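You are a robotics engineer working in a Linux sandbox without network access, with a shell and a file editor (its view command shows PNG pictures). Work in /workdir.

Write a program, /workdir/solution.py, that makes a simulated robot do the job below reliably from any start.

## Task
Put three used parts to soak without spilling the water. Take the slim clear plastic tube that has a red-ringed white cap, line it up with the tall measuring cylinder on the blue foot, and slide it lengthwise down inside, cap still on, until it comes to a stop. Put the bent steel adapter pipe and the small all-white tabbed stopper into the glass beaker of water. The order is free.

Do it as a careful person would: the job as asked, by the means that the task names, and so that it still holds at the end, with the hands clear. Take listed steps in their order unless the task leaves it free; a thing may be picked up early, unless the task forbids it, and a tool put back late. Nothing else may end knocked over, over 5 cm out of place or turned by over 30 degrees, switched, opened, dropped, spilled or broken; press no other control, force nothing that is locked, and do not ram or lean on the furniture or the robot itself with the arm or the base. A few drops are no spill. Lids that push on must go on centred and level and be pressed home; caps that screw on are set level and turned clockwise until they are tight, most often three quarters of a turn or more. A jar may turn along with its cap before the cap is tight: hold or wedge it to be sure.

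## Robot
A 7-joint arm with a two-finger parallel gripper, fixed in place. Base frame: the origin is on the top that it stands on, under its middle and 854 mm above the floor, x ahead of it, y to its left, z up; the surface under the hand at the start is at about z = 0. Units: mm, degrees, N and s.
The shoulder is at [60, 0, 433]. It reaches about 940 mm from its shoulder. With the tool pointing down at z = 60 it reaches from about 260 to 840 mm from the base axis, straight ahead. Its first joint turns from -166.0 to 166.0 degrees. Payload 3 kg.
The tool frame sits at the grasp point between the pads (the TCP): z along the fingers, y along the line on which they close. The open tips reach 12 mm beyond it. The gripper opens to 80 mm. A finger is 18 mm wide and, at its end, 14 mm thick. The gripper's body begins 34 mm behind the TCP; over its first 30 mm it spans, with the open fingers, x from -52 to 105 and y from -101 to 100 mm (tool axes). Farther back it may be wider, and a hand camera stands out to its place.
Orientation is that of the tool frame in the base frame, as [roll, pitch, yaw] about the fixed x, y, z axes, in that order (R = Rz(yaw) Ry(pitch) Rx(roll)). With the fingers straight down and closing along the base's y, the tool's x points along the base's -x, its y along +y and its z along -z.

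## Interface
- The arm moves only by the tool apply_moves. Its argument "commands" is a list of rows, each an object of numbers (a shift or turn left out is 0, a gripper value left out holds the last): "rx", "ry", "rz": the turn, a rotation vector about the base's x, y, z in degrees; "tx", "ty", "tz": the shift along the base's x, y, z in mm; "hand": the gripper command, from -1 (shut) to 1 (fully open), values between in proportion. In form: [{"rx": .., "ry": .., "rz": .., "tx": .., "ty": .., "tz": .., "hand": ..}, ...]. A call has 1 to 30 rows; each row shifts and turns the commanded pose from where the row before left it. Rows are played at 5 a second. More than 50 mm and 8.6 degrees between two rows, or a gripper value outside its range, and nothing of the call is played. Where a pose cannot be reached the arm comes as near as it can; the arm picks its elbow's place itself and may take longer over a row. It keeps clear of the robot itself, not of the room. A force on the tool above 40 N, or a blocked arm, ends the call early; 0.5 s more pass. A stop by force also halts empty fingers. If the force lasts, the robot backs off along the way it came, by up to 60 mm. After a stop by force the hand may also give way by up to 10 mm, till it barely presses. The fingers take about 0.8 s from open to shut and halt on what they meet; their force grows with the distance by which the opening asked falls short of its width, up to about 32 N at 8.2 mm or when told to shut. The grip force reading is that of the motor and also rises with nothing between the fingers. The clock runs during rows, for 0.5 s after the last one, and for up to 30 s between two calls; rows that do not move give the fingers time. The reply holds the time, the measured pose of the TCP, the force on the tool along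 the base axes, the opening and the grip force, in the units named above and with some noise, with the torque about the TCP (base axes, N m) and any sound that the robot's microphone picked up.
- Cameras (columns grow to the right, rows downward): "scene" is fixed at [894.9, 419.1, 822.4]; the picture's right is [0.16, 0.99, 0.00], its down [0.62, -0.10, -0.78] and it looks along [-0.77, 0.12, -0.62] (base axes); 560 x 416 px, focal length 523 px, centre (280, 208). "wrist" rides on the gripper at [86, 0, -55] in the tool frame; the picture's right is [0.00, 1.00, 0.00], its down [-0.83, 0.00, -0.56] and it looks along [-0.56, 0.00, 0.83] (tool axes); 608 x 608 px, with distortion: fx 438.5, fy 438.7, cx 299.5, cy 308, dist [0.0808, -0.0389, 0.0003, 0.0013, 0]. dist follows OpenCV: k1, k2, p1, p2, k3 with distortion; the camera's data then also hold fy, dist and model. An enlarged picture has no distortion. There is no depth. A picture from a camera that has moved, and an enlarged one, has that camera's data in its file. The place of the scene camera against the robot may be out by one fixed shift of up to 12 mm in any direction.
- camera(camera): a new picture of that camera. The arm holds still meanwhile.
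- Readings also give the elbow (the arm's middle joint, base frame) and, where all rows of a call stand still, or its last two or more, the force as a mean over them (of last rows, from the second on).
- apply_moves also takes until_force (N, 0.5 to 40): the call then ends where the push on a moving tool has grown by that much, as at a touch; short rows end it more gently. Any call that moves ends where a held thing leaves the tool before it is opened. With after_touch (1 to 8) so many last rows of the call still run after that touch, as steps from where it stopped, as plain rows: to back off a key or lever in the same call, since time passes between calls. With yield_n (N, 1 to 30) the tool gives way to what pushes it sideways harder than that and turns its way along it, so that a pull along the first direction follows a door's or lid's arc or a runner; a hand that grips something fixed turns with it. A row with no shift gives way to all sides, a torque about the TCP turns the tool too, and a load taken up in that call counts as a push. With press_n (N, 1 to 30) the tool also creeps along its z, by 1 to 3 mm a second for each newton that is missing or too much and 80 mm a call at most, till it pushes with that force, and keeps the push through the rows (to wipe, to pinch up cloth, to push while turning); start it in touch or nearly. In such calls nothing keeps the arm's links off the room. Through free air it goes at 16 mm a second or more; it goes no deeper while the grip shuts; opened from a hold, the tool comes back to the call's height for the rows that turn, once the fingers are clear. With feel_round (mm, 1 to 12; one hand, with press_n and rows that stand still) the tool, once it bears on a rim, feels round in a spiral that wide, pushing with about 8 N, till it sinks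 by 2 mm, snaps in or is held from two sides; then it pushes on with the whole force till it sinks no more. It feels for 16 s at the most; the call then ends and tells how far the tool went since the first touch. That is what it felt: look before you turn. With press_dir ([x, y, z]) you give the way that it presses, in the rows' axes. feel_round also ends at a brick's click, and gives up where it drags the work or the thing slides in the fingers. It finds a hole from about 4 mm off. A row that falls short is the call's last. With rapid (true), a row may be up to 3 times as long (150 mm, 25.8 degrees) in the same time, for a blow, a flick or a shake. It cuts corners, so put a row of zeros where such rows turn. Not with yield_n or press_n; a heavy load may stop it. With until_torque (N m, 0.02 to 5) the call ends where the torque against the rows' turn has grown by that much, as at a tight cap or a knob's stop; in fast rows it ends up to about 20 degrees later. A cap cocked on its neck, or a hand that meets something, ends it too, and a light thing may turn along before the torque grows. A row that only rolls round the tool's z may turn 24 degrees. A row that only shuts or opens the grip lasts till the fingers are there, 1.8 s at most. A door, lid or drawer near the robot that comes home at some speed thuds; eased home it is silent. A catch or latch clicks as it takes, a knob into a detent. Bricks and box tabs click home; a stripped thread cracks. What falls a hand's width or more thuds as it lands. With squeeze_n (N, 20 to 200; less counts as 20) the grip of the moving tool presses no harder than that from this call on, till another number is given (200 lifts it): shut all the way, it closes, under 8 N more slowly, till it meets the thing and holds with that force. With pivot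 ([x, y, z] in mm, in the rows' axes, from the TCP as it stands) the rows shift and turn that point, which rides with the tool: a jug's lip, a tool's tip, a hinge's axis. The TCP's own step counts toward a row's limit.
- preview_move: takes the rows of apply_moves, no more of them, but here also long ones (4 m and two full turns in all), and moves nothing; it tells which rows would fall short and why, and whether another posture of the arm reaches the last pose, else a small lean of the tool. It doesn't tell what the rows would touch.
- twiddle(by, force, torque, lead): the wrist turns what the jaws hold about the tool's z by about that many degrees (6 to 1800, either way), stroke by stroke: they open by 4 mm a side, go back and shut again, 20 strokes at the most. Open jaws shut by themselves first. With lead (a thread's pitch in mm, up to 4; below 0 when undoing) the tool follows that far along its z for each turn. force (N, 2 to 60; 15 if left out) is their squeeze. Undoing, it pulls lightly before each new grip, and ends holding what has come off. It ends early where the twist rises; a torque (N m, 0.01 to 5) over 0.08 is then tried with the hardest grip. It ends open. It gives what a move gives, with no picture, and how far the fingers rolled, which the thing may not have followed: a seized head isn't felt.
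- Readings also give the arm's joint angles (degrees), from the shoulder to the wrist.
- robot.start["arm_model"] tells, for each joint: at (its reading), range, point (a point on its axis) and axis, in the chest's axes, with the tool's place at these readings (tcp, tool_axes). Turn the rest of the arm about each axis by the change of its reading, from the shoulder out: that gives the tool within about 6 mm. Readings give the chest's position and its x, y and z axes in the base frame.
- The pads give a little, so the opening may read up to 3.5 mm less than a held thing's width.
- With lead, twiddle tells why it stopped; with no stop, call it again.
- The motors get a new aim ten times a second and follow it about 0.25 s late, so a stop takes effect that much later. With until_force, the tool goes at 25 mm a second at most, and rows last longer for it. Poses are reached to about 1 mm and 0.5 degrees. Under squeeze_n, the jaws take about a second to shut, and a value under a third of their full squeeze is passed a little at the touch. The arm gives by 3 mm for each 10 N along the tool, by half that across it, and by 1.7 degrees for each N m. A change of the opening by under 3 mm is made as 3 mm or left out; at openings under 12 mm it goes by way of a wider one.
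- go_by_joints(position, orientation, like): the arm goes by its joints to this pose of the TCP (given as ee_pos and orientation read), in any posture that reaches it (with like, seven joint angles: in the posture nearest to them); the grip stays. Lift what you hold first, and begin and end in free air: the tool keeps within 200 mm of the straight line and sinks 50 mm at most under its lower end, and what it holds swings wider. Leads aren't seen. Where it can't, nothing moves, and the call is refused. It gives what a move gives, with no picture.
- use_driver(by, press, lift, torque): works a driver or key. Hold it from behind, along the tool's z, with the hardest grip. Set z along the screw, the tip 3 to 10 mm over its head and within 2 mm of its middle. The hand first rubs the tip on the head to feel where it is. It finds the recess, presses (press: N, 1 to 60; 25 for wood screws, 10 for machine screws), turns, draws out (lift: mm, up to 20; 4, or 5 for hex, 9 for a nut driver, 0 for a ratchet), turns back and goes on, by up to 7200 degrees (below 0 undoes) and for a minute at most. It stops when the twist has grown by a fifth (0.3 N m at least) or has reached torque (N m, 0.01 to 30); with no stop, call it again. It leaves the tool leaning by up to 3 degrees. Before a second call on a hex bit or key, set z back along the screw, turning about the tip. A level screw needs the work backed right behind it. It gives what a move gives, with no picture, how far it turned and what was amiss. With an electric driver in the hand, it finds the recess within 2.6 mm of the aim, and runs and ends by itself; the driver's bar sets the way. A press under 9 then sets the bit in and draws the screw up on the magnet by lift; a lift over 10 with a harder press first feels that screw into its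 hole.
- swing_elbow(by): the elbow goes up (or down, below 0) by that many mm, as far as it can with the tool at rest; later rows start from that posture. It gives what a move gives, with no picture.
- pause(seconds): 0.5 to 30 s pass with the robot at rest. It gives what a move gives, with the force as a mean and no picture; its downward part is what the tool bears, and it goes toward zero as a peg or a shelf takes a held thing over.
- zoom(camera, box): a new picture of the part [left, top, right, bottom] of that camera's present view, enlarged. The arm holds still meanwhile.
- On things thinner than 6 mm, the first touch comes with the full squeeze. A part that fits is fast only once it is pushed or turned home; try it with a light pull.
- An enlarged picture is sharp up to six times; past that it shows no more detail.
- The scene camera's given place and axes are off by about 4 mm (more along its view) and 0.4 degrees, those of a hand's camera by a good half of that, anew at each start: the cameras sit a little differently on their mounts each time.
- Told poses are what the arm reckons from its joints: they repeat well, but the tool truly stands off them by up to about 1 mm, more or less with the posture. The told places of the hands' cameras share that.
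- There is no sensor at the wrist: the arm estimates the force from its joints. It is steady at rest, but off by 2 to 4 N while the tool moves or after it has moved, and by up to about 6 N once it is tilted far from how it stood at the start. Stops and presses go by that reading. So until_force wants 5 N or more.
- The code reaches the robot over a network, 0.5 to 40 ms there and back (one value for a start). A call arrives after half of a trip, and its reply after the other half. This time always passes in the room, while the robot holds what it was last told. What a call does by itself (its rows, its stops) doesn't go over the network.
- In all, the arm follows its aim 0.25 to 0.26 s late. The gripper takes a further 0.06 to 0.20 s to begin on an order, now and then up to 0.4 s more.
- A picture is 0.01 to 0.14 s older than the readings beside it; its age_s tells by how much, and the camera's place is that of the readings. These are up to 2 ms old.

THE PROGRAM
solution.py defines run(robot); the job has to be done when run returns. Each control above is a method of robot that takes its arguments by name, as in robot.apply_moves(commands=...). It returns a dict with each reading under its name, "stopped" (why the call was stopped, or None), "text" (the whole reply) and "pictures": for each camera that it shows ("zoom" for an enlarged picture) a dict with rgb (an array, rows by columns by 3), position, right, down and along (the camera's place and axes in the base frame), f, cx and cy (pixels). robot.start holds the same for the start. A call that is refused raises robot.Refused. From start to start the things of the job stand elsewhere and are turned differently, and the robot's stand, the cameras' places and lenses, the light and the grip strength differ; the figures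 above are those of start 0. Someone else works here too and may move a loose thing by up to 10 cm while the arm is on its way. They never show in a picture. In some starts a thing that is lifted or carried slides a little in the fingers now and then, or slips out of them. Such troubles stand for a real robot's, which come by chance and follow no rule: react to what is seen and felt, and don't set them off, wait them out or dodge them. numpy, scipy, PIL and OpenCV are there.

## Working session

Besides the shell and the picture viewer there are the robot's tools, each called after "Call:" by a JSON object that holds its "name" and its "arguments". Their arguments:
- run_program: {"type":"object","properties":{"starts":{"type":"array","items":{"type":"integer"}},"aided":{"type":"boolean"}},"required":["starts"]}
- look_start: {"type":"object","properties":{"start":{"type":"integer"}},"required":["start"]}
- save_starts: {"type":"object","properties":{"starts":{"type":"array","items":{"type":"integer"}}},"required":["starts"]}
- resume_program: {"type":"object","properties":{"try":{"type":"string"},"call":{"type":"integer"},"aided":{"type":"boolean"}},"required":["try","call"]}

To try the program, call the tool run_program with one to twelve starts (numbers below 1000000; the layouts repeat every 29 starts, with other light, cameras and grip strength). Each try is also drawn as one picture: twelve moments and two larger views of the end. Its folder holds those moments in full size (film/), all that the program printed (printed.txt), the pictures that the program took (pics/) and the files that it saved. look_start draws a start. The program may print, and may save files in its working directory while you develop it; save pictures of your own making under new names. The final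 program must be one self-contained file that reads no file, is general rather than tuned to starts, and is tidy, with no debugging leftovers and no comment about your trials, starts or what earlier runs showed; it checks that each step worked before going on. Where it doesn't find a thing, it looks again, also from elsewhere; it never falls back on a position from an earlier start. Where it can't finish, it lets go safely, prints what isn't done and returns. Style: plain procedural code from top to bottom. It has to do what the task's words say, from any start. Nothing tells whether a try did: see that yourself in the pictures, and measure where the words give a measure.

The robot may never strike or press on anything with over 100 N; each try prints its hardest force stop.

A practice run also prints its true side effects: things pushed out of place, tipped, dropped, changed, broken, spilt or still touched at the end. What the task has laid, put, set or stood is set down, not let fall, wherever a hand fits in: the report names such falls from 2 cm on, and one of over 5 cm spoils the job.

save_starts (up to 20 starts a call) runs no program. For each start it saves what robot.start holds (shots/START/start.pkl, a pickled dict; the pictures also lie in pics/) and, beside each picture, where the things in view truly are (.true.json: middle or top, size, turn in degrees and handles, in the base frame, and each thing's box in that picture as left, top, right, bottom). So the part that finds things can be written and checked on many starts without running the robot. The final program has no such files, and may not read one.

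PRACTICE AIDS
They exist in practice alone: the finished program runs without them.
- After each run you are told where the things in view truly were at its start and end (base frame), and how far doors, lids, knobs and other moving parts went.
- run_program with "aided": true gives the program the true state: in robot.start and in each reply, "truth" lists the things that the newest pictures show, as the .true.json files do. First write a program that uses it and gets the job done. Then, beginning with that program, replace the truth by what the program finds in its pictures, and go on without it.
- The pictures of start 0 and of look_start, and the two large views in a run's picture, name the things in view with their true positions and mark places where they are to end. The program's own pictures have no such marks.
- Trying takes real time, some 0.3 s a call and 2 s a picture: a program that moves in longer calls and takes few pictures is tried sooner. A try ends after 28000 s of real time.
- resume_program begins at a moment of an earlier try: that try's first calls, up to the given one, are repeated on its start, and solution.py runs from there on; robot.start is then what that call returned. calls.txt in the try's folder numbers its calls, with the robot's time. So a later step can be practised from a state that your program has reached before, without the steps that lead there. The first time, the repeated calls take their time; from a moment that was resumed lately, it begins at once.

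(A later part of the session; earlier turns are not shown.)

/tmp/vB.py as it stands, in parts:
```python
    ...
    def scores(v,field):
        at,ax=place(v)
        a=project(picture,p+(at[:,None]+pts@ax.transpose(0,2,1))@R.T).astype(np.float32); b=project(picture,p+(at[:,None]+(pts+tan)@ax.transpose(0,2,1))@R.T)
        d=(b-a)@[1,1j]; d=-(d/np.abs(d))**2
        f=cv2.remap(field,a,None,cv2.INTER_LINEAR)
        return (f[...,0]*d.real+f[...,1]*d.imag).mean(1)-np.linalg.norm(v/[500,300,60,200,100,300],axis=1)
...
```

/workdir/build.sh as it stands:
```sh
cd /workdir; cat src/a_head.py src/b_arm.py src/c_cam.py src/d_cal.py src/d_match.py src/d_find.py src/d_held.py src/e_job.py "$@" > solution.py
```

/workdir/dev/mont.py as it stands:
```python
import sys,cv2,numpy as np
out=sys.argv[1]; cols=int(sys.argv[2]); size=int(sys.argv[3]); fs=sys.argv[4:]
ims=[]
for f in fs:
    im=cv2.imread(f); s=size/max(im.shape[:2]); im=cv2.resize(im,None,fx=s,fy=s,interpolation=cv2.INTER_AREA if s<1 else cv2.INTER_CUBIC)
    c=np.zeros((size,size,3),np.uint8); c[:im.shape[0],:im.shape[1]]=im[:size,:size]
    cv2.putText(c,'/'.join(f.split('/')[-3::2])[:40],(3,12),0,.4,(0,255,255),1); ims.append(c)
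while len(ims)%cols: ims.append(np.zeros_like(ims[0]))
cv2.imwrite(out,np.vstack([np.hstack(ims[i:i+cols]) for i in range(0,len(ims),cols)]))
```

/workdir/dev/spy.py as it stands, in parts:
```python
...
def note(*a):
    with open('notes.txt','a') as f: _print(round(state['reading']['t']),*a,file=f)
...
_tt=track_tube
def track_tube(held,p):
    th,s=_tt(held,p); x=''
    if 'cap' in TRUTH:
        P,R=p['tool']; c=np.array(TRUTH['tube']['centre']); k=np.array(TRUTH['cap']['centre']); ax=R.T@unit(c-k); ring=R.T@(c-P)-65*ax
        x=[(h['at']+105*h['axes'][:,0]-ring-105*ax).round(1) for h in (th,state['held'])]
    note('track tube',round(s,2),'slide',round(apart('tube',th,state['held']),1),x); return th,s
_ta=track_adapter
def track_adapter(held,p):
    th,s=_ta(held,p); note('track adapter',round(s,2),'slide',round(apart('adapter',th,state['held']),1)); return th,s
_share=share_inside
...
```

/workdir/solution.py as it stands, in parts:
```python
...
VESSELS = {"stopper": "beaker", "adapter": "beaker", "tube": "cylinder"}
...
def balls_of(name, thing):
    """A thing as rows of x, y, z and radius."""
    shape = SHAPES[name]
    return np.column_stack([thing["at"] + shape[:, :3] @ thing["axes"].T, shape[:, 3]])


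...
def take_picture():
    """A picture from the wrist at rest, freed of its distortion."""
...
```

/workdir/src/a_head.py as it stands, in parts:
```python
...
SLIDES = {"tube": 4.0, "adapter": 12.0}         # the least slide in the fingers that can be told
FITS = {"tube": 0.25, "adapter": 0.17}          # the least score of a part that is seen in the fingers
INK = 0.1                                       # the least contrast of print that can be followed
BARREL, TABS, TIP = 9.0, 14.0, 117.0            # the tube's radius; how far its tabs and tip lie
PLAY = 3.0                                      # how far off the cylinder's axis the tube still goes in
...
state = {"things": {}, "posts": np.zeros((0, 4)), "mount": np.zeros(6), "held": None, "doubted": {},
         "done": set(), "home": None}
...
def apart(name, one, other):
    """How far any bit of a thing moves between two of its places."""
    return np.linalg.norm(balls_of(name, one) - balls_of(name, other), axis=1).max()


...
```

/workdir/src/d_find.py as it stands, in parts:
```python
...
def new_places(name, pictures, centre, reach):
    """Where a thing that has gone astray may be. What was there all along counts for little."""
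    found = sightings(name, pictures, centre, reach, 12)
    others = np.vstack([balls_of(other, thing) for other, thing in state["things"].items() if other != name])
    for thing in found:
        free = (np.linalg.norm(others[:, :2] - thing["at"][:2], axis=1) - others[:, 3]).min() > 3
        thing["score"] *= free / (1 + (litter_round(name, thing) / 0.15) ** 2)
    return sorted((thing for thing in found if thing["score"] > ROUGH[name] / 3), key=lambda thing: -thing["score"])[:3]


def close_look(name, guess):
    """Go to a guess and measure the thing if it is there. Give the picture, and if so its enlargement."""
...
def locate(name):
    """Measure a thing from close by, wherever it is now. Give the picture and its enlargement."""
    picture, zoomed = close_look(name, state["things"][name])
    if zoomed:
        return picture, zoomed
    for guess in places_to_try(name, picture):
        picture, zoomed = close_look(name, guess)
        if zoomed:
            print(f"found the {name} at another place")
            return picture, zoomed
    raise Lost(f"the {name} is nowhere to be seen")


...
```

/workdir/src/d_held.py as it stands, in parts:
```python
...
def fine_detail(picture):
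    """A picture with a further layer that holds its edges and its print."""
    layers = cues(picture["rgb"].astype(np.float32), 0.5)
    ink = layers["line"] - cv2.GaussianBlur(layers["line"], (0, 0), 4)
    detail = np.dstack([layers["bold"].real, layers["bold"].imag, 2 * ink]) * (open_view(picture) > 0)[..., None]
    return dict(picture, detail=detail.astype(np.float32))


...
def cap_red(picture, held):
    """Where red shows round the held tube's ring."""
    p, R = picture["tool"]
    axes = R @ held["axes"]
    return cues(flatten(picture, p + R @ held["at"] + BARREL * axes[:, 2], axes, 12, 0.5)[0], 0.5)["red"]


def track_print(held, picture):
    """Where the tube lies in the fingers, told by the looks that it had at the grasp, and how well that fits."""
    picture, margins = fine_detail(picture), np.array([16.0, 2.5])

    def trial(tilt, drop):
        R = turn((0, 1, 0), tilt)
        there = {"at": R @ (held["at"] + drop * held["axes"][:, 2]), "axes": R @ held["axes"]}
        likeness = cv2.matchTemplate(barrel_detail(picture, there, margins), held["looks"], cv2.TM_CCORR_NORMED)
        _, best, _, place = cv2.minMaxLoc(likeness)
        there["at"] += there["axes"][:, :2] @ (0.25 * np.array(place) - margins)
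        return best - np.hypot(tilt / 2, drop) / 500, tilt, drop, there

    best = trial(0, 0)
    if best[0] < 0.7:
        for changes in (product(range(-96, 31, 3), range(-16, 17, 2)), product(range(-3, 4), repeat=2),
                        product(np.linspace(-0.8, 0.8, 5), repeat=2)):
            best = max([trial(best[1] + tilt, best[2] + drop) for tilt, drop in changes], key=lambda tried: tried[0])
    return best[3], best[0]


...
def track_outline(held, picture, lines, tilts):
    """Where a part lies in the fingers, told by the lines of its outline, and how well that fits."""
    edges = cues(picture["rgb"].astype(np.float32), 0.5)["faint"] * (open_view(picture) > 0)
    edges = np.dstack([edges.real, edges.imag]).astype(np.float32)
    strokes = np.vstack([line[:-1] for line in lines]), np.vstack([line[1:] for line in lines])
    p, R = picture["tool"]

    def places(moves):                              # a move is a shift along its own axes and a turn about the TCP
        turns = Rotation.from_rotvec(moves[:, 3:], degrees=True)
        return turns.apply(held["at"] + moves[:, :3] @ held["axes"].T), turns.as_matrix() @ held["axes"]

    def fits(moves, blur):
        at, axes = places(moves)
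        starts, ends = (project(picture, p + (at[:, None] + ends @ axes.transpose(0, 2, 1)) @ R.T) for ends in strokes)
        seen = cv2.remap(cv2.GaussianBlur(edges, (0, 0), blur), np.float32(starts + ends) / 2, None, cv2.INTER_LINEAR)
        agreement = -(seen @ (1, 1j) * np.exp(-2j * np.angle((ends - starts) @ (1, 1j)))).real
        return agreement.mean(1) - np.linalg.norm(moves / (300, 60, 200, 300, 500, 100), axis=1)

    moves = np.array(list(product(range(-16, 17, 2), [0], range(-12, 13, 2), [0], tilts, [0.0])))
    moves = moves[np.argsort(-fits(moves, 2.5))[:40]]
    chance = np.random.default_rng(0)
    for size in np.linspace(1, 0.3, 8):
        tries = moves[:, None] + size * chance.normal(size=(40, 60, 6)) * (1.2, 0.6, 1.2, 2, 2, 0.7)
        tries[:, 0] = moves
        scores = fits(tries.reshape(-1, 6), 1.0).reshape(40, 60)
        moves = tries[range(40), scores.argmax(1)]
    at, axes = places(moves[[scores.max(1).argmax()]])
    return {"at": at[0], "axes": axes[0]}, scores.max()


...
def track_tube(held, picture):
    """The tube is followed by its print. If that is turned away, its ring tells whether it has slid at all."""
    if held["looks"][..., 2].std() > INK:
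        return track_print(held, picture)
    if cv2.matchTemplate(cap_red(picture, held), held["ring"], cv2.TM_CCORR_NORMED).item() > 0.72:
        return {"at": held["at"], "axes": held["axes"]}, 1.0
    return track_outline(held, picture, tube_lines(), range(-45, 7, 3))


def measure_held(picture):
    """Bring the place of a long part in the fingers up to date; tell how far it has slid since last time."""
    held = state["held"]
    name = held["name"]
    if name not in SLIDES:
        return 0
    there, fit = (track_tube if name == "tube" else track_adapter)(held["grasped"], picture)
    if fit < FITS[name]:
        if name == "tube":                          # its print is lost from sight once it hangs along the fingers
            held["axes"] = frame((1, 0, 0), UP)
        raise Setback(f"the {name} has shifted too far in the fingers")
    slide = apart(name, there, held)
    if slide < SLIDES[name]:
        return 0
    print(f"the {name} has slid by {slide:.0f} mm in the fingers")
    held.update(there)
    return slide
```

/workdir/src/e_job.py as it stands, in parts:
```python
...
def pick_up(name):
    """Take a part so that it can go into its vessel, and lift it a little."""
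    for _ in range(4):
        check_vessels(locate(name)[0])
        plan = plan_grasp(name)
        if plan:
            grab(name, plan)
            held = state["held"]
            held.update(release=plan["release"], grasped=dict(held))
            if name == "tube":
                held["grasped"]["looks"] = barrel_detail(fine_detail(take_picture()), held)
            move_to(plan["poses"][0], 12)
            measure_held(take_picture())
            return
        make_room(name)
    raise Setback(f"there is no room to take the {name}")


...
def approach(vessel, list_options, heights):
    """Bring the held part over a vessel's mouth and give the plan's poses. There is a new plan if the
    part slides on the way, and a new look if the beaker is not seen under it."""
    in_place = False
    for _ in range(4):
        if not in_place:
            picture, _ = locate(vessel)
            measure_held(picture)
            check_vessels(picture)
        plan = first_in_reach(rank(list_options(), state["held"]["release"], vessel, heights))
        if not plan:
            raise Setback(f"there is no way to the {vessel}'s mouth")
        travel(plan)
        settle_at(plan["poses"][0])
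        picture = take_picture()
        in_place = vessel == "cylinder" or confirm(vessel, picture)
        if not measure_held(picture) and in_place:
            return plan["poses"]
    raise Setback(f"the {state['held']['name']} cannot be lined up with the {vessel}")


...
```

```bash
cd /workdir && python3 - <<'E'
s=open('src/d_held.py').read()
def rep(s,a,b):
    assert s.count(a)==1,a
    return s.replace(a,b)
s=rep(s,'''    """Where the tube lies in the fingers, told by the looks that it had at the grasp, and how well that fits."""''',
 '''    """Where the tube lies in the fingers, told by the looks that it had at the grasp; or None."""''')
s=rep(s,'    return best[3], best[0]\n','    return best[3] if best[0] > FITS["print"] else None\n')
s=rep(s,'''    """Where a part lies in the fingers, told by the lines of its outline, and how well that fits."""''',
 '''    """Where a part lies in the fingers, told by the lines of its outline; or None."""''')
s=rep(s,'''    return {"at": at[0], "axes": axes[0]}, scores.max()''','''    return {"at": at[0], "axes": axes[0]} if scores.max() > FITS["outline"] else None''')
s=rep(s,'''    if held["looks"][..., 2].std() > INK:''','''    if np.mean(held["looks"][..., 2].max(0) > 0.2) > 0.4:      # the share of its length that bears ink''')
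s=rep(s,'''.item() > 0.72:
        return {"at": held["at"], "axes": held["axes"]}, 1.0''','''.item() > FITS["ring"]:
        return {"at": held["at"], "axes": held["axes"]}''')
s=rep(s,'''    there, fit = (track_tube if name == "tube" else track_adapter)(held["grasped"], picture)
    if fit < FITS[name]:
        if name == "tube":                          # its print is lost from sight once it hangs along the fingers''',
'''    there = (track_tube if name == "tube" else track_adapter)(held["grasped"], picture)
    if not there:
        if name == "tube":                          # it is lost from sight once it hangs along the fingers''')
open('src/d_held.py','w').write(s)
a=open('src/a_head.py').read()
a=rep(a,'INK = 0.1                                       # the least contrast of print that can be followed\n','')
a=rep(a,'FITS = {"tube": 0.25, "adapter": 0.17}          # the least score of a part that is seen in the fingers',
 'FITS = {"print": 0.25, "ring": 0.66, "outline": 0.17}       # the least scores of a part that is seen in the fingers')
open('src/a_head.py','w').write(a)
e=open('src/e_job.py').read()
e=rep(e,'''                held["grasped"]["looks"] = barrel_detail(fine_detail(take_picture()), held)
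''','''                picture = take_picture()
                held["grasped"].update(looks=barrel_detail(fine_detail(picture), held), ring=cap_red(picture, held))
''')
open('src/e_job.py','w').write(e)
p=open('dev/spy.py').read()
p=rep(p,"th,s=_tt(held,p); x=''","th=_tt(held,p); x=''; s=float(np.mean(held['looks'][...,2].max(0)>.2))\n    if not th: note('track tube None'); return th")
p=rep(p,"round(apart('tube',th,state['held']),1),x); return th,s","round(apart('tube',th,state['held']),1),x); return th")
p=rep(p,"th,s=_ta(held,p); note('track adapter',round(s,2),'slide',round(apart('adapter',th,state['held']),1)); return th,s","th=_ta(held,p); note('track adapter',th and round(apart('adapter',th,state['held']),1)); return th")
open('dev/spy.py','w').write(p)
E
cat > dev/noprint.py <<'E'
_pick=barrel_detail
def barrel_detail(picture,held,margins=(0,0)):
    return 0*_pick(picture,held,margins)
E
bash build.sh; awk 'length>120' solution.py; sed -n '/^def cap_red/,/^def measure_held/p' solution.py; python3 -m pyflakes solution.py 2>&1 | head; cat build.sh
```

```text
def cap_red(picture, held):
    """Where red shows round the held tube's ring."""
    p, R = picture["tool"]
    axes = R @ held["axes"]
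    return cues(flatten(picture, p + R @ held["at"] + BARREL * axes[:, 2], axes, 12, 0.5)[0], 0.5)["red"]


def track_print(held, picture):
    """Where the tube lies in the fingers, told by the looks that it had at the grasp; or None."""
    picture, margins = fine_detail(picture), np.array([16.0, 2.5])

    def trial(tilt, drop):
        R = turn((0, 1, 0), tilt)
        there = {"at": R @ (held["at"] + drop * held["axes"][:, 2]), "axes": R @ held["axes"]}
        likeness = cv2.matchTemplate(barrel_detail(picture, there, margins), held["looks"], cv2.TM_CCORR_NORMED)
        _, best, _, place = cv2.minMaxLoc(likeness)
        there["at"] += there["axes"][:, :2] @ (0.25 * np.array(place) - margins)
        return best - np.hypot(tilt / 2, drop) / 500, tilt, drop, there

    best = trial(0, 0)
    if best[0] < 0.7:
        for changes in (product(range(-96, 31, 3), range(-16, 17, 2)), product(range(-3, 4), repeat=2),
                        product(np.linspace(-0.8, 0.8, 5), repeat=2)):
            best = max([trial(best[1] + tilt, best[2] + drop) for tilt, drop in changes], key=lambda tried: tried[0])
    return best[3] if best[0] > FITS["print"] else None


def tube_lines():
    """The edges that show on the tube, as rows of points: the steps of its cap, its shoulder and its sides."""
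    arc = np.radians(np.linspace(20, 160, 14))
    lines = [np.column_stack([x + 0 * arc, radius * np.cos(arc), radius * np.sin(arc)])
             for x, radius in ((-8.3, 8.5), (-4.4, 8.7), (4.7, 8.7), (20.6, 7), (104, BARREL))]
    return lines + [np.array([(x, y, 0) for x in range(22, 105, 2)]) for y in (-BARREL, BARREL)]


def adapter_lines(side):
    """The edges that show on one side of the adapter, as rows of points."""
    length = np.arange(1 - LEG, LEG - 5, 1.5)[:, None]
    swept = np.clip(length / ARC + np.pi / 8, 0, np.pi / 4)
    way = np.hstack([-np.cos(swept), np.sin(swept), 0 * swept])
    normal = np.hstack([np.sin(swept), np.cos(swept), 0 * swept])
    middle = (ARC * np.tan(np.pi / 8), ARC, 0) - ARC * normal + (length - ARC * (swept - np.pi / 8)) * way
    half = np.radians(np.arange(0, 181, 10))[:, None]
    lines = [middle + PIPE * normal, middle - PIPE * normal]
    for centre, radius, across in (((LEG, 0, 0), PIPE, normal[0]), (LEG * BEND, FLANGE, normal[-1]),
                                   ((LEG - 3.5) * BEND, FLANGE, normal[-1])):
        lines.append(centre + radius * (np.cos(half) * across + side * np.sin(half) * UP))
    return lines


def track_outline(held, picture, lines, tilts):
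    """Where a part lies in the fingers, told by the lines of its outline; or None."""
    edges = cues(picture["rgb"].astype(np.float32), 0.5)["faint"] * (open_view(picture) > 0)
    edges = np.dstack([edges.real, edges.imag]).astype(np.float32)
    strokes = np.vstack([line[:-1] for line in lines]), np.vstack([line[1:] for line in lines])
    p, R = picture["tool"]

    def places(moves):                              # a move is a shift along its own axes and a turn about the TCP
        turns = Rotation.from_rotvec(moves[:, 3:], degrees=True)
        return turns.apply(held["at"] + moves[:, :3] @ held["axes"].T), turns.as_matrix() @ held["axes"]

    def fits(moves, blur):
        at, axes = places(moves)
        starts, ends = (project(picture, p + (at[:, None] + ends @ axes.transpose(0, 2, 1)) @ R.T) for ends in strokes)
        seen = cv2.remap(cv2.GaussianBlur(edges, (0, 0), blur), np.float32(starts + ends) / 2, None, cv2.INTER_LINEAR)
        agreement = -(seen @ (1, 1j) * np.exp(-2j * np.angle((ends - starts) @ (1, 1j)))).real
        return agreement.mean(1) - np.linalg.norm(moves / (300, 60, 200, 300, 500, 100), axis=1)

    moves = np.array(list(product(range(-16, 17, 2), [0], range(-12, 13, 2), [0], tilts, [0.0])))
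    moves = moves[np.argsort(-fits(moves, 2.5))[:40]]
    chance = np.random.default_rng(0)
    for size in np.linspace(1, 0.3, 8):
        tries = moves[:, None] + size * chance.normal(size=(40, 60, 6)) * (1.2, 0.6, 1.2, 2, 2, 0.7)
        tries[:, 0] = moves
        scores = fits(tries.reshape(-1, 6), 1.0).reshape(40, 60)
        moves = tries[range(40), scores.argmax(1)]
    at, axes = places(moves[[scores.max(1).argmax()]])
    return {"at": at[0], "axes": axes[0]} if scores.max() > FITS["outline"] else None


def track_adapter(held, picture):
    return track_outline(held, picture, adapter_lines(-np.sign(held["axes"][2, 2])), range(-45, 46, 3))


def track_tube(held, picture):
    """The tube is followed by its print. If that is turned away, its ring tells whether it has slid at all."""
    if np.mean(held["looks"][..., 2].max(0) > 0.2) > 0.4:      # the share of its length that bears ink
        return track_print(held, picture)
    if cv2.matchTemplate(cap_red(picture, held), held["ring"], cv2.TM_CCORR_NORMED).item() > FITS["ring"]:
        return {"at": held["at"], "axes": held["axes"]}
    return track_outline(held, picture, tube_lines(), range(-45, 7, 3))


def measure_held(picture):
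python3.13: No module named pyflakes
cd /workdir; cat src/a_head.py src/b_arm.py src/c_cam.py src/d_cal.py src/d_match.py src/d_find.py src/d_held.py src/e_job.py "$@" > solution.py
```

Call:
{"name": "run_program", "arguments": {"starts": [333337]}}

```text
start 333337: the program ran to its end; ended at 310 s after 228 calls; force stops 0; side effects: none; picture: runs/068_start333337/film.png
truly, at the start (base frame, mm): plastic reservoir tube middle [610.0, 42.0, 9.0], turned 180.0 degrees; measuring cylinder middle [711.0, 150.0, 121.0], turned -138.0 degrees; white tabbed stopper middle [647.0, 263.0, 6.0], turned 97.0 degrees; lab beaker middle [237.0, 268.0, 44.0], turned 156.0 degrees; bent steel adapter middle [302.0, 155.0, 5.0], turned 180.0 degrees
truly, at the end (base frame, mm): plastic reservoir tube middle [710.0, 152.0, 196.0], turned 179.0 degrees; measuring cylinder middle [711.0, 150.0, 121.0], turned -138.0 degrees; lab beaker middle [236.0, 268.0, 44.0], turned 156.0 degrees; bent steel adapter middle [237.0, 270.0, 42.0], turned -60.0 degrees; red-ringed cap middle [710.0, 152.0, 255.0], turned 179.0 degrees; front carton flap middle [740.0, -147.0, 314.0], turned to 104.0 degrees (shut 0.0, open 180.0); back carton flap middle [740.0, -214.0, 314.0], turned to 104.0 degrees (shut 0.0, open 180.0); tall carton middle [740.0, -180.0, 150.0], turned 180.0 degrees
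truly, parts that move: front carton flap turns from 0 (shut) to 180 (open) degrees: 104 at the start, 104 to 104 on the way, 104 at the end; back carton flap turns from 0 (shut) to 180 (open) degrees: 104 at the start, 104 to 104 on the way, 104 at the end; valve knob turns from 0 (shut) to 180 (open) degrees: -0 at the start, -0 to -0 on the way, -0 at the end
the stopper is in the beaker
the adapter is in the beaker
moving the tube to where it can be taken properly
the tube is in the cylinder
```

```bash
cd /workdir && sed -n 229,242p runs/067_start333337/calls.txt; cat > dev/tubeonly.py <<'E'
state["done"]|={"stopper","adapter"}
_chart2=chart
def chart(pairs):
    _chart2(pairs); state["things"].pop("stopper"); state["things"].pop("adapter")
E
bash build.sh dev/spy.py dev/tubeonly.py
```

```text
229 294.7 s preview_move
230 296.1 s apply_moves
231 297.8 s apply_moves
232 299.5 s apply_moves
233 300.6 s pause
234 300.6 s camera
235 300.6 s zoom
236 304.6 s preview_move
237 305.5 s apply_moves
238 306.6 s apply_moves
239 307.8 s apply_moves
240 308.5 s apply_moves
241 309.2 s apply_moves
242 310.3 s apply_moves
```

Call:
{"name": "resume_program", "arguments": {"try": "067_start333337", "call": 234, "aided": true}}

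```text
start 333337: the program ran to its end; ended at 301 s after 0 calls; force stops 0; side effects: reservoir/cap is still touched; picture: runs/069_start333337/film.png
truly, at the start (base frame, mm): plastic reservoir tube middle [610.0, 42.0, 9.0], turned 180.0 degrees; measuring cylinder middle [711.0, 150.0, 121.0], turned -138.0 degrees; white tabbed stopper middle [647.0, 263.0, 6.0], turned 97.0 degrees; lab beaker middle [237.0, 268.0, 44.0], turned 156.0 degrees; bent steel adapter middle [302.0, 155.0, 5.0], turned 180.0 degrees
truly, at the end (base frame, mm): plastic reservoir tube middle [718.0, 109.0, 362.0], turned -120.0 degrees; measuring cylinder middle [711.0, 150.0, 121.0], turned -138.0 degrees; lab beaker middle [237.0, 269.0, 44.0], turned 156.0 degrees; bent steel adapter middle [236.0, 269.0, 42.0], turned -23.0 degrees; red-ringed cap middle [668.0, 140.0, 362.0], turned -120.0 degrees; front carton flap middle [740.0, -147.0, 314.0], turned to 104.0 degrees (shut 0.0, open 180.0); back carton flap middle [740.0, -214.0, 314.0], turned to 104.0 degrees (shut 0.0, open 180.0); tall carton middle [740.0, -180.0, 150.0], turned 180.0 degrees
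truly, parts that move: front carton flap turns from 0 (shut) to 180 (open) degrees: 104 at the start, 104 to 104 on the way, 104 at the end; back carton flap turns from 0 (shut) to 180 (open) degrees: 104 at the start, 104 to 104 on the way, 104 at the end; valve knob turns from 0 (shut) to 180 (open) degrees: -0 at the start, -0 to -0 on the way, -0 at the end
301 there is no way to look over the bench
301 not done: the tube is not in the cylinder
```

```bash
cd /workdir && bash build.sh dev/spy.py dev/noprint.py
```

```text
(no output)
```

Call:
{"name": "run_program", "arguments": {"starts": [229,245,261,555001,224,135], "aided": true}}

```text
start 229: the program ran to its end; ended at 312 s after 231 calls; force stops 0; side effects: none; picture: runs/070_start229/film.png
truly, at the start (base frame, mm): plastic reservoir tube middle [331.0, 461.0, 9.0], turned -135.0 degrees; measuring cylinder middle [397.0, 738.0, 121.0], turned -82.0 degrees; white tabbed stopper middle [217.0, 523.0, 6.0], turned -85.0 degrees; lab beaker middle [66.0, 441.0, 44.0], turned -31.0 degrees; bent steel adapter middle [33.0, 324.0, 5.0], turned -135.0 degrees
truly, at the end (base frame, mm): plastic reservoir tube middle [396.0, 739.0, 196.0], turned -120.0 degrees; measuring cylinder middle [397.0, 738.0, 121.0], turned -82.0 degrees; lab beaker middle [66.0, 441.0, 44.0], turned -31.0 degrees; red-ringed cap middle [396.0, 739.0, 255.0], turned -120.0 degrees
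truly, parts that move: front carton flap turns from 0 (shut) to 180 (open) degrees: 104 at the start, 104 to 104 on the way, 104 at the end; back carton flap turns from 0 (shut) to 180 (open) degrees: 104 at the start, 104 to 104 on the way, 104 at the end; valve knob turns from 0 (shut) to 180 (open) degrees: -0 at the start, -0 to -0 on the way, -0 at the end
121 moving the adapter to where it can be taken properly

start 245: the program ran to its end; ended at 298 s after 229 calls; force stops 0; side effects: none; picture: runs/070_start245/film.png
truly, at the start (base frame, mm): plastic reservoir tube middle [610.0, 142.0, 9.0], turned 180.0 degrees; measuring cylinder middle [734.0, 224.0, 121.0], turned 162.0 degrees; white tabbed stopper middle [433.0, 325.0, 6.0], turned 91.0 degrees; lab beaker middle [307.0, 454.0, 44.0], turned -91.0 degrees; bent steel adapter middle [302.0, 255.0, 5.0], turned 180.0 degrees
truly, at the end (base frame, mm): plastic reservoir tube middle [734.0, 222.0, 196.0], turned -180.0 degrees; measuring cylinder middle [734.0, 224.0, 121.0], turned 162.0 degrees; white tabbed stopper middle [300.0, 432.0, 34.0], turned 53.0 degrees; lab beaker middle [307.0, 454.0, 44.0], turned -91.0 degrees; bent steel adapter middle [308.0, 454.0, 42.0], turned 21.0 degrees; red-ringed cap middle [734.0, 222.0, 255.0], turned -180.0 degrees; back carton flap middle [740.0, -114.0, 314.0], turned to 104.0 degrees (shut 0.0, open 180.0); tall carton middle [740.0, -80.0, 150.0], turned 180.0 degrees
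truly, parts that move: front carton flap turns from 0 (shut) to 180 (open) degrees: 104 at the start, 104 to 104 on the way, 104 at the end; back carton flap turns from 0 (shut) to 180 (open) degrees: 104 at the start, 104 to 104 on the way, 104 at the end; valve knob turns from 0 (shut) to 180 (open) degrees: -0 at the start, -0 to -0 on the way, -0 at the end
188 moving the tube to where it can be taken properly

start 261: the program ran to its end; ended at 455 s after 388 calls; force stops 0; side effects: none; picture: runs/070_start261/film.png
truly, at the start (base frame, mm): plastic reservoir tube middle [366.0, 497.0, 9.0], turned -135.0 degrees; measuring cylinder middle [296.0, 803.0, 121.0], turned 74.0 degrees; white tabbed stopper middle [6.0, 603.0, 6.0], turned 8.0 degrees; lab beaker middle [233.0, 591.0, 44.0], turned 155.0 degrees; bent steel adapter middle [68.0, 359.0, 5.0], turned -135.0 degrees
truly, at the end (base frame, mm): plastic reservoir tube middle [295.0, 803.0, 196.0], turned 165.0 degrees; measuring cylinder middle [296.0, 803.0, 121.0], turned 74.0 degrees; white tabbed stopper middle [242.0, 610.0, 33.0], turned -132.0 degrees; lab beaker middle [233.0, 591.0, 44.0], turned 155.0 degrees; bent steel adapter middle [230.0, 588.0, 41.0], turned 174.0 degrees
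truly, parts that move: front carton flap turns from 0 (shut) to 180 (open) degrees: 104 at the start, 104 to 104 on the way, 104 at the end; back carton flap turns from 0 (shut) to 180 (open) degrees: 104 at the start, 104 to 104 on the way, 104 at the end; valve knob turns from 0 (shut) to 180 (open) degrees: -0 at the start, -0 to -0 on the way, -0 at the end
282 searching the bench for the cylinder
323 searching the bench for the cylinder
375 the cylinder is nowhere to be seen
386 searching the bench for the tube
416 searching the bench for the tube
450 the tube is nowhere to be seen
456 not done: the tube is not in the cylinder

start 555001: the program ran to its end; ended at 256 s after 199 calls; force stops 0; side effects: none; picture: runs/070_start555001/film.png
truly, at the start (base frame, mm): plastic reservoir tube middle [366.0, 497.0, 9.0], turned -135.0 degrees; measuring cylinder middle [251.0, 788.0, 121.0], turned -81.0 degrees; white tabbed stopper middle [8.0, 518.0, 6.0], turned 88.0 degrees; lab beaker middle [143.0, 557.0, 44.0], turned -31.0 degrees; bent steel adapter middle [68.0, 359.0, 5.0], turned -135.0 degrees; back carton flap middle [639.0, 408.0, 314.0], turned to 104.0 degrees (shut 0.0, open 180.0); front carton flap middle [591.0, 455.0, 314.0], turned to 104.0 degrees (shut 0.0, open 180.0); tall carton middle [615.0, 431.0, 150.0], turned -135.0 degrees; black flask cap middle [449.0, 221.0, 36.0], turned -126.0 degrees; wide glass flask middle [390.0, 264.0, 31.0], turned -126.0 degrees; grey flask cap middle [501.0, 242.0, 26.0], turned -130.0 degrees
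truly, at the end (base frame, mm): plastic reservoir tube middle [250.0, 788.0, 196.0], turned -105.0 degrees; measuring cylinder middle [251.0, 789.0, 121.0], turned -81.0 degrees; lab beaker middle [143.0, 557.0, 44.0], turned -31.0 degrees; bent steel adapter middle [144.0, 553.0, 42.0], turned -156.0 degrees; red-ringed cap middle [250.0, 788.0, 255.0], turned -105.0 degrees
truly, parts that move: back carton flap turns from 0 (shut) to 180 (open) degrees: 104 at the start, 104 to 104 on the way, 104 at the end; front carton flap turns from 0 (shut) to 180 (open) degrees: 104 at the start, 104 to 104 on the way, 104 at the end; valve knob turns from 0 (shut) to 180 (open) degrees: -0 at the start, -0 to -0 on the way, -0 at the end

start 224: the program ran to its end; ended at 262 s after 204 calls; force stops 0; side effects: none; picture: runs/070_start224/film.png
truly, at the start (base frame, mm): plastic reservoir tube middle [331.0, 461.0, 9.0], turned -135.0 degrees; measuring cylinder middle [319.0, 717.0, 121.0], turned -135.0 degrees; white tabbed stopper middle [113.0, 557.0, 6.0], turned -68.0 degrees; lab beaker middle [16.0, 519.0, 44.0], turned -28.0 degrees; bent steel adapter middle [33.0, 324.0, 5.0], turned -135.0 degrees
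truly, at the end (base frame, mm): plastic reservoir tube middle [320.0, 716.0, 196.0], turned -104.0 degrees; measuring cylinder middle [319.0, 717.0, 121.0], turned -135.0 degrees; lab beaker middle [16.0, 519.0, 44.0], turned -28.0 degrees; bent steel adapter middle [20.0, 514.0, 42.0], turned 17.0 degrees; red-ringed cap middle [320.0, 716.0, 255.0], turned -104.0 degrees; front carton flap middle [556.0, 420.0, 314.0], turned to 104.0 degrees (shut 0.0, open 180.0)
truly, parts that move: front carton flap turns from 0 (shut) to 180 (open) degrees: 104 at the start, 104 to 104 on the way, 104 at the end; back carton flap turns from 0 (shut) to 180 (open) degrees: 104 at the start, 104 to 104 on the way, 104 at the end; valve knob turns from 0 (shut) to 180 (open) degrees: -0 at the start, -0 to -0 on the way, -0 at the end

start 135: the program ran to its end; ended at 269 s after 199 calls; force stops 0; side effects: none; picture: runs/070_start135/film.png
truly, at the start (base frame, mm): plastic reservoir tube middle [402.0, 461.0, 9.0], turned -135.0 degrees; measuring cylinder middle [332.0, 648.0, 121.0], turned 158.0 degrees; white tabbed stopper middle [147.0, 374.0, 6.0], turned -26.0 degrees; lab beaker middle [6.0, 481.0, 44.0], turned -137.0 degrees; bent steel adapter middle [104.0, 324.0, 5.0], turned -135.0 degrees
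truly, at the end (base frame, mm): plastic reservoir tube middle [332.0, 647.0, 196.0], turned -135.0 degrees; measuring cylinder middle [332.0, 648.0, 121.0], turned 158.0 degrees; lab beaker middle [6.0, 481.0, 44.0], turned -137.0 degrees; bent steel adapter middle [6.0, 479.0, 42.0], turned 2.0 degrees; red-ringed cap middle [332.0, 647.0, 255.0], turned -135.0 degrees; front carton flap middle [627.0, 420.0, 314.0], turned to 104.0 degrees (shut 0.0, open 180.0)
truly, parts that move: front carton flap turns from 0 (shut) to 180 (open) degrees: 104 at the start, 104 to 104 on the way, 104 at the end; back carton flap turns from 0 (shut) to 180 (open) degrees: 104 at the start, 104 to 104 on the way, 104 at the end; valve knob turns from 0 (shut) to 180 (open) degrees: -0 at the start, -0 to -0 on the way, -0 at the end
```

```bash
cd /workdir && d=runs/070_start261; awk '$1>=225' $d/notes.txt | cut -c1-150 | head -50; ls $d/pics | grep png | tail -48 | tr '\n' ' '
```

```text
236 track tube 0.0 slide 0.0 [array([0.8, 0.8, 1.1]), array([0.8, 0.8, 1.1])]
249 stop [295.9, 804.6, 260.0] [1.0, -1.4, 2.3] 16.6 stopped in row 14: the force on the tool changed by as much 
256 plan 1 cost 95 gap 60 end [286. 682. 356.] z [-0.1   0.91 -0.41] h 420
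265 fit cylinder 0.03 [2.2 2.6] rough 0.16 cam z 449
265 plan 1 cost 70 gap 60 end [252. 739. 357.] z [ 0.5   0.27 -0.83] h 356
272 fit cylinder 0.06 [ -5.5 -25.7] rough 0.09 cam z 450
272 plan 1 cost 57 gap 60 end [219. 771. 357.] z [ 0.48  0.29 -0.83] h 357
275 fit cylinder 0.04 [-23.   -8.3] rough 0.12 cam z 451
275 plan 1 cost 57 gap 60 end [307. 785. 357.] z [ 0.51  0.24 -0.83] h 357
279 fit cylinder 0.09 [26.8 -1.4] rough 0.09 cam z 449
279 plan 1 cost 71 gap 60 end [260. 785. 467.] z [ 0.49  0.27 -0.83] h 412
282 >> searching the bench for the cylinder
282 plan 1 cost 9 gap 25 end [-35. 494. 563.] z [ 0.49 -0.05 -0.87] h 515
287 plan 1 cost 10 gap 24 end [231. 472. 563.] z [-0.5   0.03 -0.87] h 563
293 plan 1 cost 4 gap 60 end [349. 411. 563.] z [ 0.31 -0.39 -0.87] h 563
298 plan 1 cost 4 gap 60 end [518. 204. 563.] z [-0.32  0.38 -0.87] h 564
304 plan 1 cost 4 gap 60 end [557.  78. 563.] z [-0.07 -0.49 -0.87] h 563
309 plan 1 cost 61 gap 60 end [251. 741. 357.] z [ 0.49  0.27 -0.83] h 460
317 fit cylinder 0.06 [ -5.5 -25.4] rough 0.08 cam z 450
317 plan 1 cost 57 gap 60 end [304. 777. 357.] z [ 0.51  0.24 -0.83] h 357
320 fit cylinder 0.07 [26.  -6.9] rough 0.05 cam z 449
320 plan 1 cost 57 gap 60 end [218. 773. 357.] z [ 0.48  0.29 -0.83] h 356
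323 fit cylinder 0.04 [-24.4  -6.3] rough 0.11 cam z 449
323 >> searching the bench for the cylinder
323 plan 1 cost 50 gap 42 end [-114.  420.  476.] z [-0.12 -0.39 -0.91] h 438
330 plan 1 cost 1 gap 40 end [ 56. 441. 473.] z [-0.47 -0.15 -0.87] h 475
334 plan 1 cost 3 gap 60 end [141. 434. 473.] z [ 0.44 -0.23 -0.87] h 473
339 plan 1 cost 3 gap 60 end [341. 340. 473.] z [-0.46  0.19 -0.87] h 473
345 plan 1 cost 3 gap 60 end [401. 281. 473.] z [ 0.19 -0.46 -0.87] h 474
350 plan 1 cost 3 gap 60 end [494.  80. 473.] z [-0.23  0.44 -0.87] h 473
357 plan 1 cost 64 gap 60 end [220. 774. 357.] z [ 0.48  0.29 -0.83] h 415
368 fit cylinder 0.04 [-23.5  -6.8] rough 0.1 cam z 450
368 plan 1 cost 57 gap 60 end [253. 741. 357.] z [ 0.5   0.27 -0.83] h 357
371 fit cylinder 0.06 [ -4.6 -24.8] rough 0.09 cam z 449
371 plan 1 cost 57 gap 60 end [306. 797. 357.] z [ 0.51  0.25 -0.83] h 357
375 fit cylinder 0.09 [26.   6.6] rough 0.07 cam z 449
375 >> the cylinder is nowhere to be seen
377 plan 1 cost 57 gap 60 end [259. 784. 357.] z [ 0.49  0.27 -0.83] h 379
380 fit tube 0.00 [ -16.8 -113.2] rough 0.0 cam z 449
380 plan 1 cost 71 gap 60 end [260. 785. 467.] z [ 0.49  0.27 -0.83] h 412
386 >> searching the bench for the tube
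386 plan 1 cost 9 gap 24 end [-35. 494. 563.] z [ 0.49 -0.05 -0.87] h 515
392 plan 1 cost 9 gap 25 end [231. 472. 563.] z [-0.5   0.03 -0.87] h 563
400 plan 1 cost 4 gap 60 end [349. 411. 563.] z [ 0.31 -0.39 -0.87] h 563
404 plan 1 cost 4 gap 60 end [518. 204. 563.] z [-0.32  0.38 -0.87] h 563
411 plan 1 cost 4 gap 60 end [557.  78. 563.] z [-0.07 -0.49 -0.87] h 563
416 >> searching the bench for the tube
416 plan 1 cost 1 gap 60 end [477. 147. 473.] z [ 0.02 -0.5  -0.87] h 518
423 plan 1 cost 3 gap 60 end [440. 224. 473.] z [-0.37  0.34 -0.87] h 474
428 plan 1 cost 3 gap 60 end [285. 381. 473.] z [ 0.33 -0.37 -0.87] h 473
203_zoom.png 213_wrist.png 232_wrist.png 233_zoom.png 239_wrist.png 240_zoom.png 245_wrist.png 246_zoom.png 252_wrist.png 253_zoom.png 258_wrist.png 263_wrist.png 269_wrist.png 274_wrist.png 279_wrist.png 285_wrist.png 290_wrist.png 291_zoom.png 296_wrist.png 297_zoom.png 302_wrist.png 303_zoom.png 310_wrist.png 315_wrist.png 320_wrist.png 326_wrist.png 331_wrist.png 336_wrist.png 342_wrist.png 343_zoom.png 348_wrist.png 349_zoom.png 354_wrist.png 355_zoom.png 362_wrist.png 363_zoom.png 369_wrist.png 374_wrist.png 379_wrist.png 385_wrist.png 390_wrist.png 395_wrist.png 400_wrist.png 406_wrist.png 411_wrist.png 416_wrist.png 422_wrist.png 428_wrist.png 
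```

```bash
cd /workdir && d=runs/070_start261/pics; e=runs/066_start261/pics; python3 dev/mont.py /tmp/m.png 3 450 $d/203_zoom.png $d/232_wrist.png $d/233_zoom.png $d/239_wrist.png $d/240_zoom.png $(ls $e/*zoom.png | tail -1); cat $d/233_zoom.json; cat $(ls $e/*zoom.json | tail -1)
```

```text
{"position": [253.2, 660.7, 448.8], "right": [0.8869, 0.2745, 0.3715], "down": [0.4319, -0.778, -0.4563], "along": [0.1637, 0.5652, -0.8086], "f": 3155.6, "cx": 221.1, "cy": 428.6, "age_s": 0.027}{"position": [295.7, 804.5, 450.6], "right": [0.4809, -0.8767, 0.0034], "down": [-0.8767, -0.4809, 0.0027], "along": [-0.0008, -0.0043, -1.0], "f": 2471.1, "cx": 320.5, "cy": 299.9, "age_s": 0.033}
```

View /tmp/m.png

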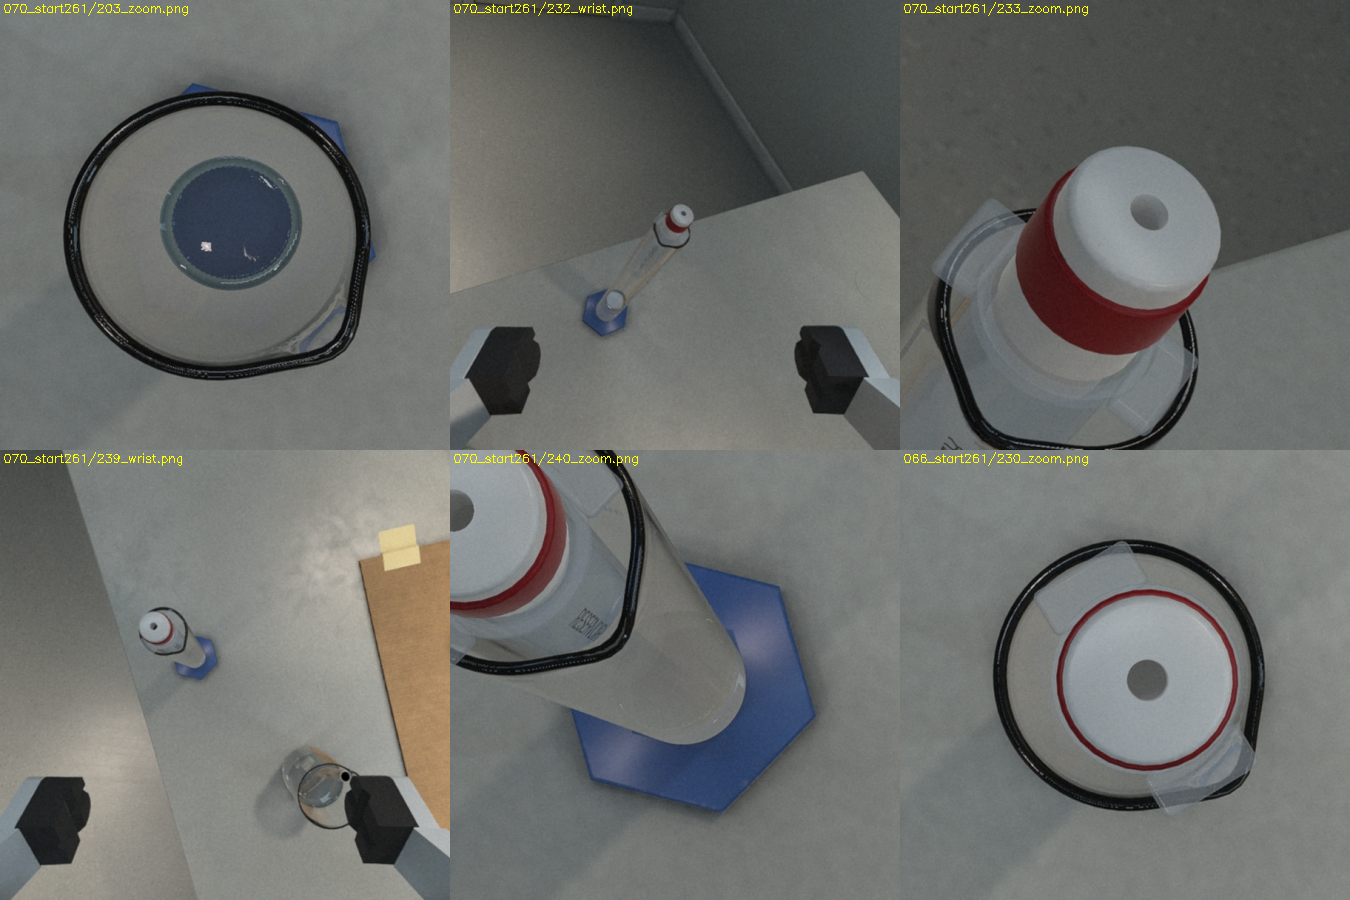

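```bash
cd /workdir && python3 - <<'E'
s=open('src/d_find.py').read()
def rep(s,a,b):
    assert s.count(a)==1,a
    return s.replace(a,b)
s=rep(s,'''    others = np.vstack([balls_of(other, thing) for other, thing in state["things"].items() if other != name])
''','''    others = np.vstack([balls_of(other, thing) for other, thing in state["things"].items()
                        if name not in (other, VESSELS.get(other))])
''')
s=rep(s,'''    picture, zoomed = close_look(name, state["things"][name])
    if zoomed:
        return picture, zoomed
    for guess''','''    for _ in range(2):                              # from an awkward posture, the first look may be too aslant
        picture, zoomed = close_look(name, state["things"][name])
        if zoomed:
            return picture, zoomed
    for guess''')
open('src/d_find.py','w').write(s)
E
bash build.sh; awk 'length>120' solution.py; python3 -c "import ast;ast.parse(open('solution.py').read())"; diff old/solution_0750.py solution.py | grep -c '^[<>]'
```

```text
71
```

Call:
{"name": "run_program", "arguments": {"starts": [261]}}

```text
start 261: the program ran to its end; ended at 275 s after 208 calls; force stops 0; side effects: none; picture: runs/071_start261/film.png
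truly, at the start (base frame, mm): plastic reservoir tube middle [366.0, 497.0, 9.0], turned -135.0 degrees; measuring cylinder middle [296.0, 803.0, 121.0], turned 74.0 degrees; white tabbed stopper middle [6.0, 603.0, 6.0], turned 8.0 degrees; lab beaker middle [233.0, 591.0, 44.0], turned 155.0 degrees; bent steel adapter middle [68.0, 359.0, 5.0], turned -135.0 degrees
truly, at the end (base frame, mm): plastic reservoir tube middle [297.0, 803.0, 196.0], turned -121.0 degrees; measuring cylinder middle [296.0, 803.0, 121.0], turned 74.0 degrees; lab beaker middle [233.0, 591.0, 44.0], turned 155.0 degrees; bent steel adapter middle [232.0, 581.0, 42.0], turned -135.0 degrees; red-ringed cap middle [297.0, 803.0, 255.0], turned -121.0 degrees
truly, parts that move: front carton flap turns from 0 (shut) to 180 (open) degrees: 104 at the start, 104 to 104 on the way, 104 at the end; back carton flap turns from 0 (shut) to 180 (open) degrees: 104 at the start, 104 to 104 on the way, 104 at the end; valve knob turns from 0 (shut) to 180 (open) degrees: -0 at the start, -0 to -0 on the way, -0 at the end
the stopper is in the beaker
the adapter is in the beaker
the tube has slid by 63 mm in the fingers
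the tube has slid by 5 mm in the fingers
the tube is in the cylinder
```

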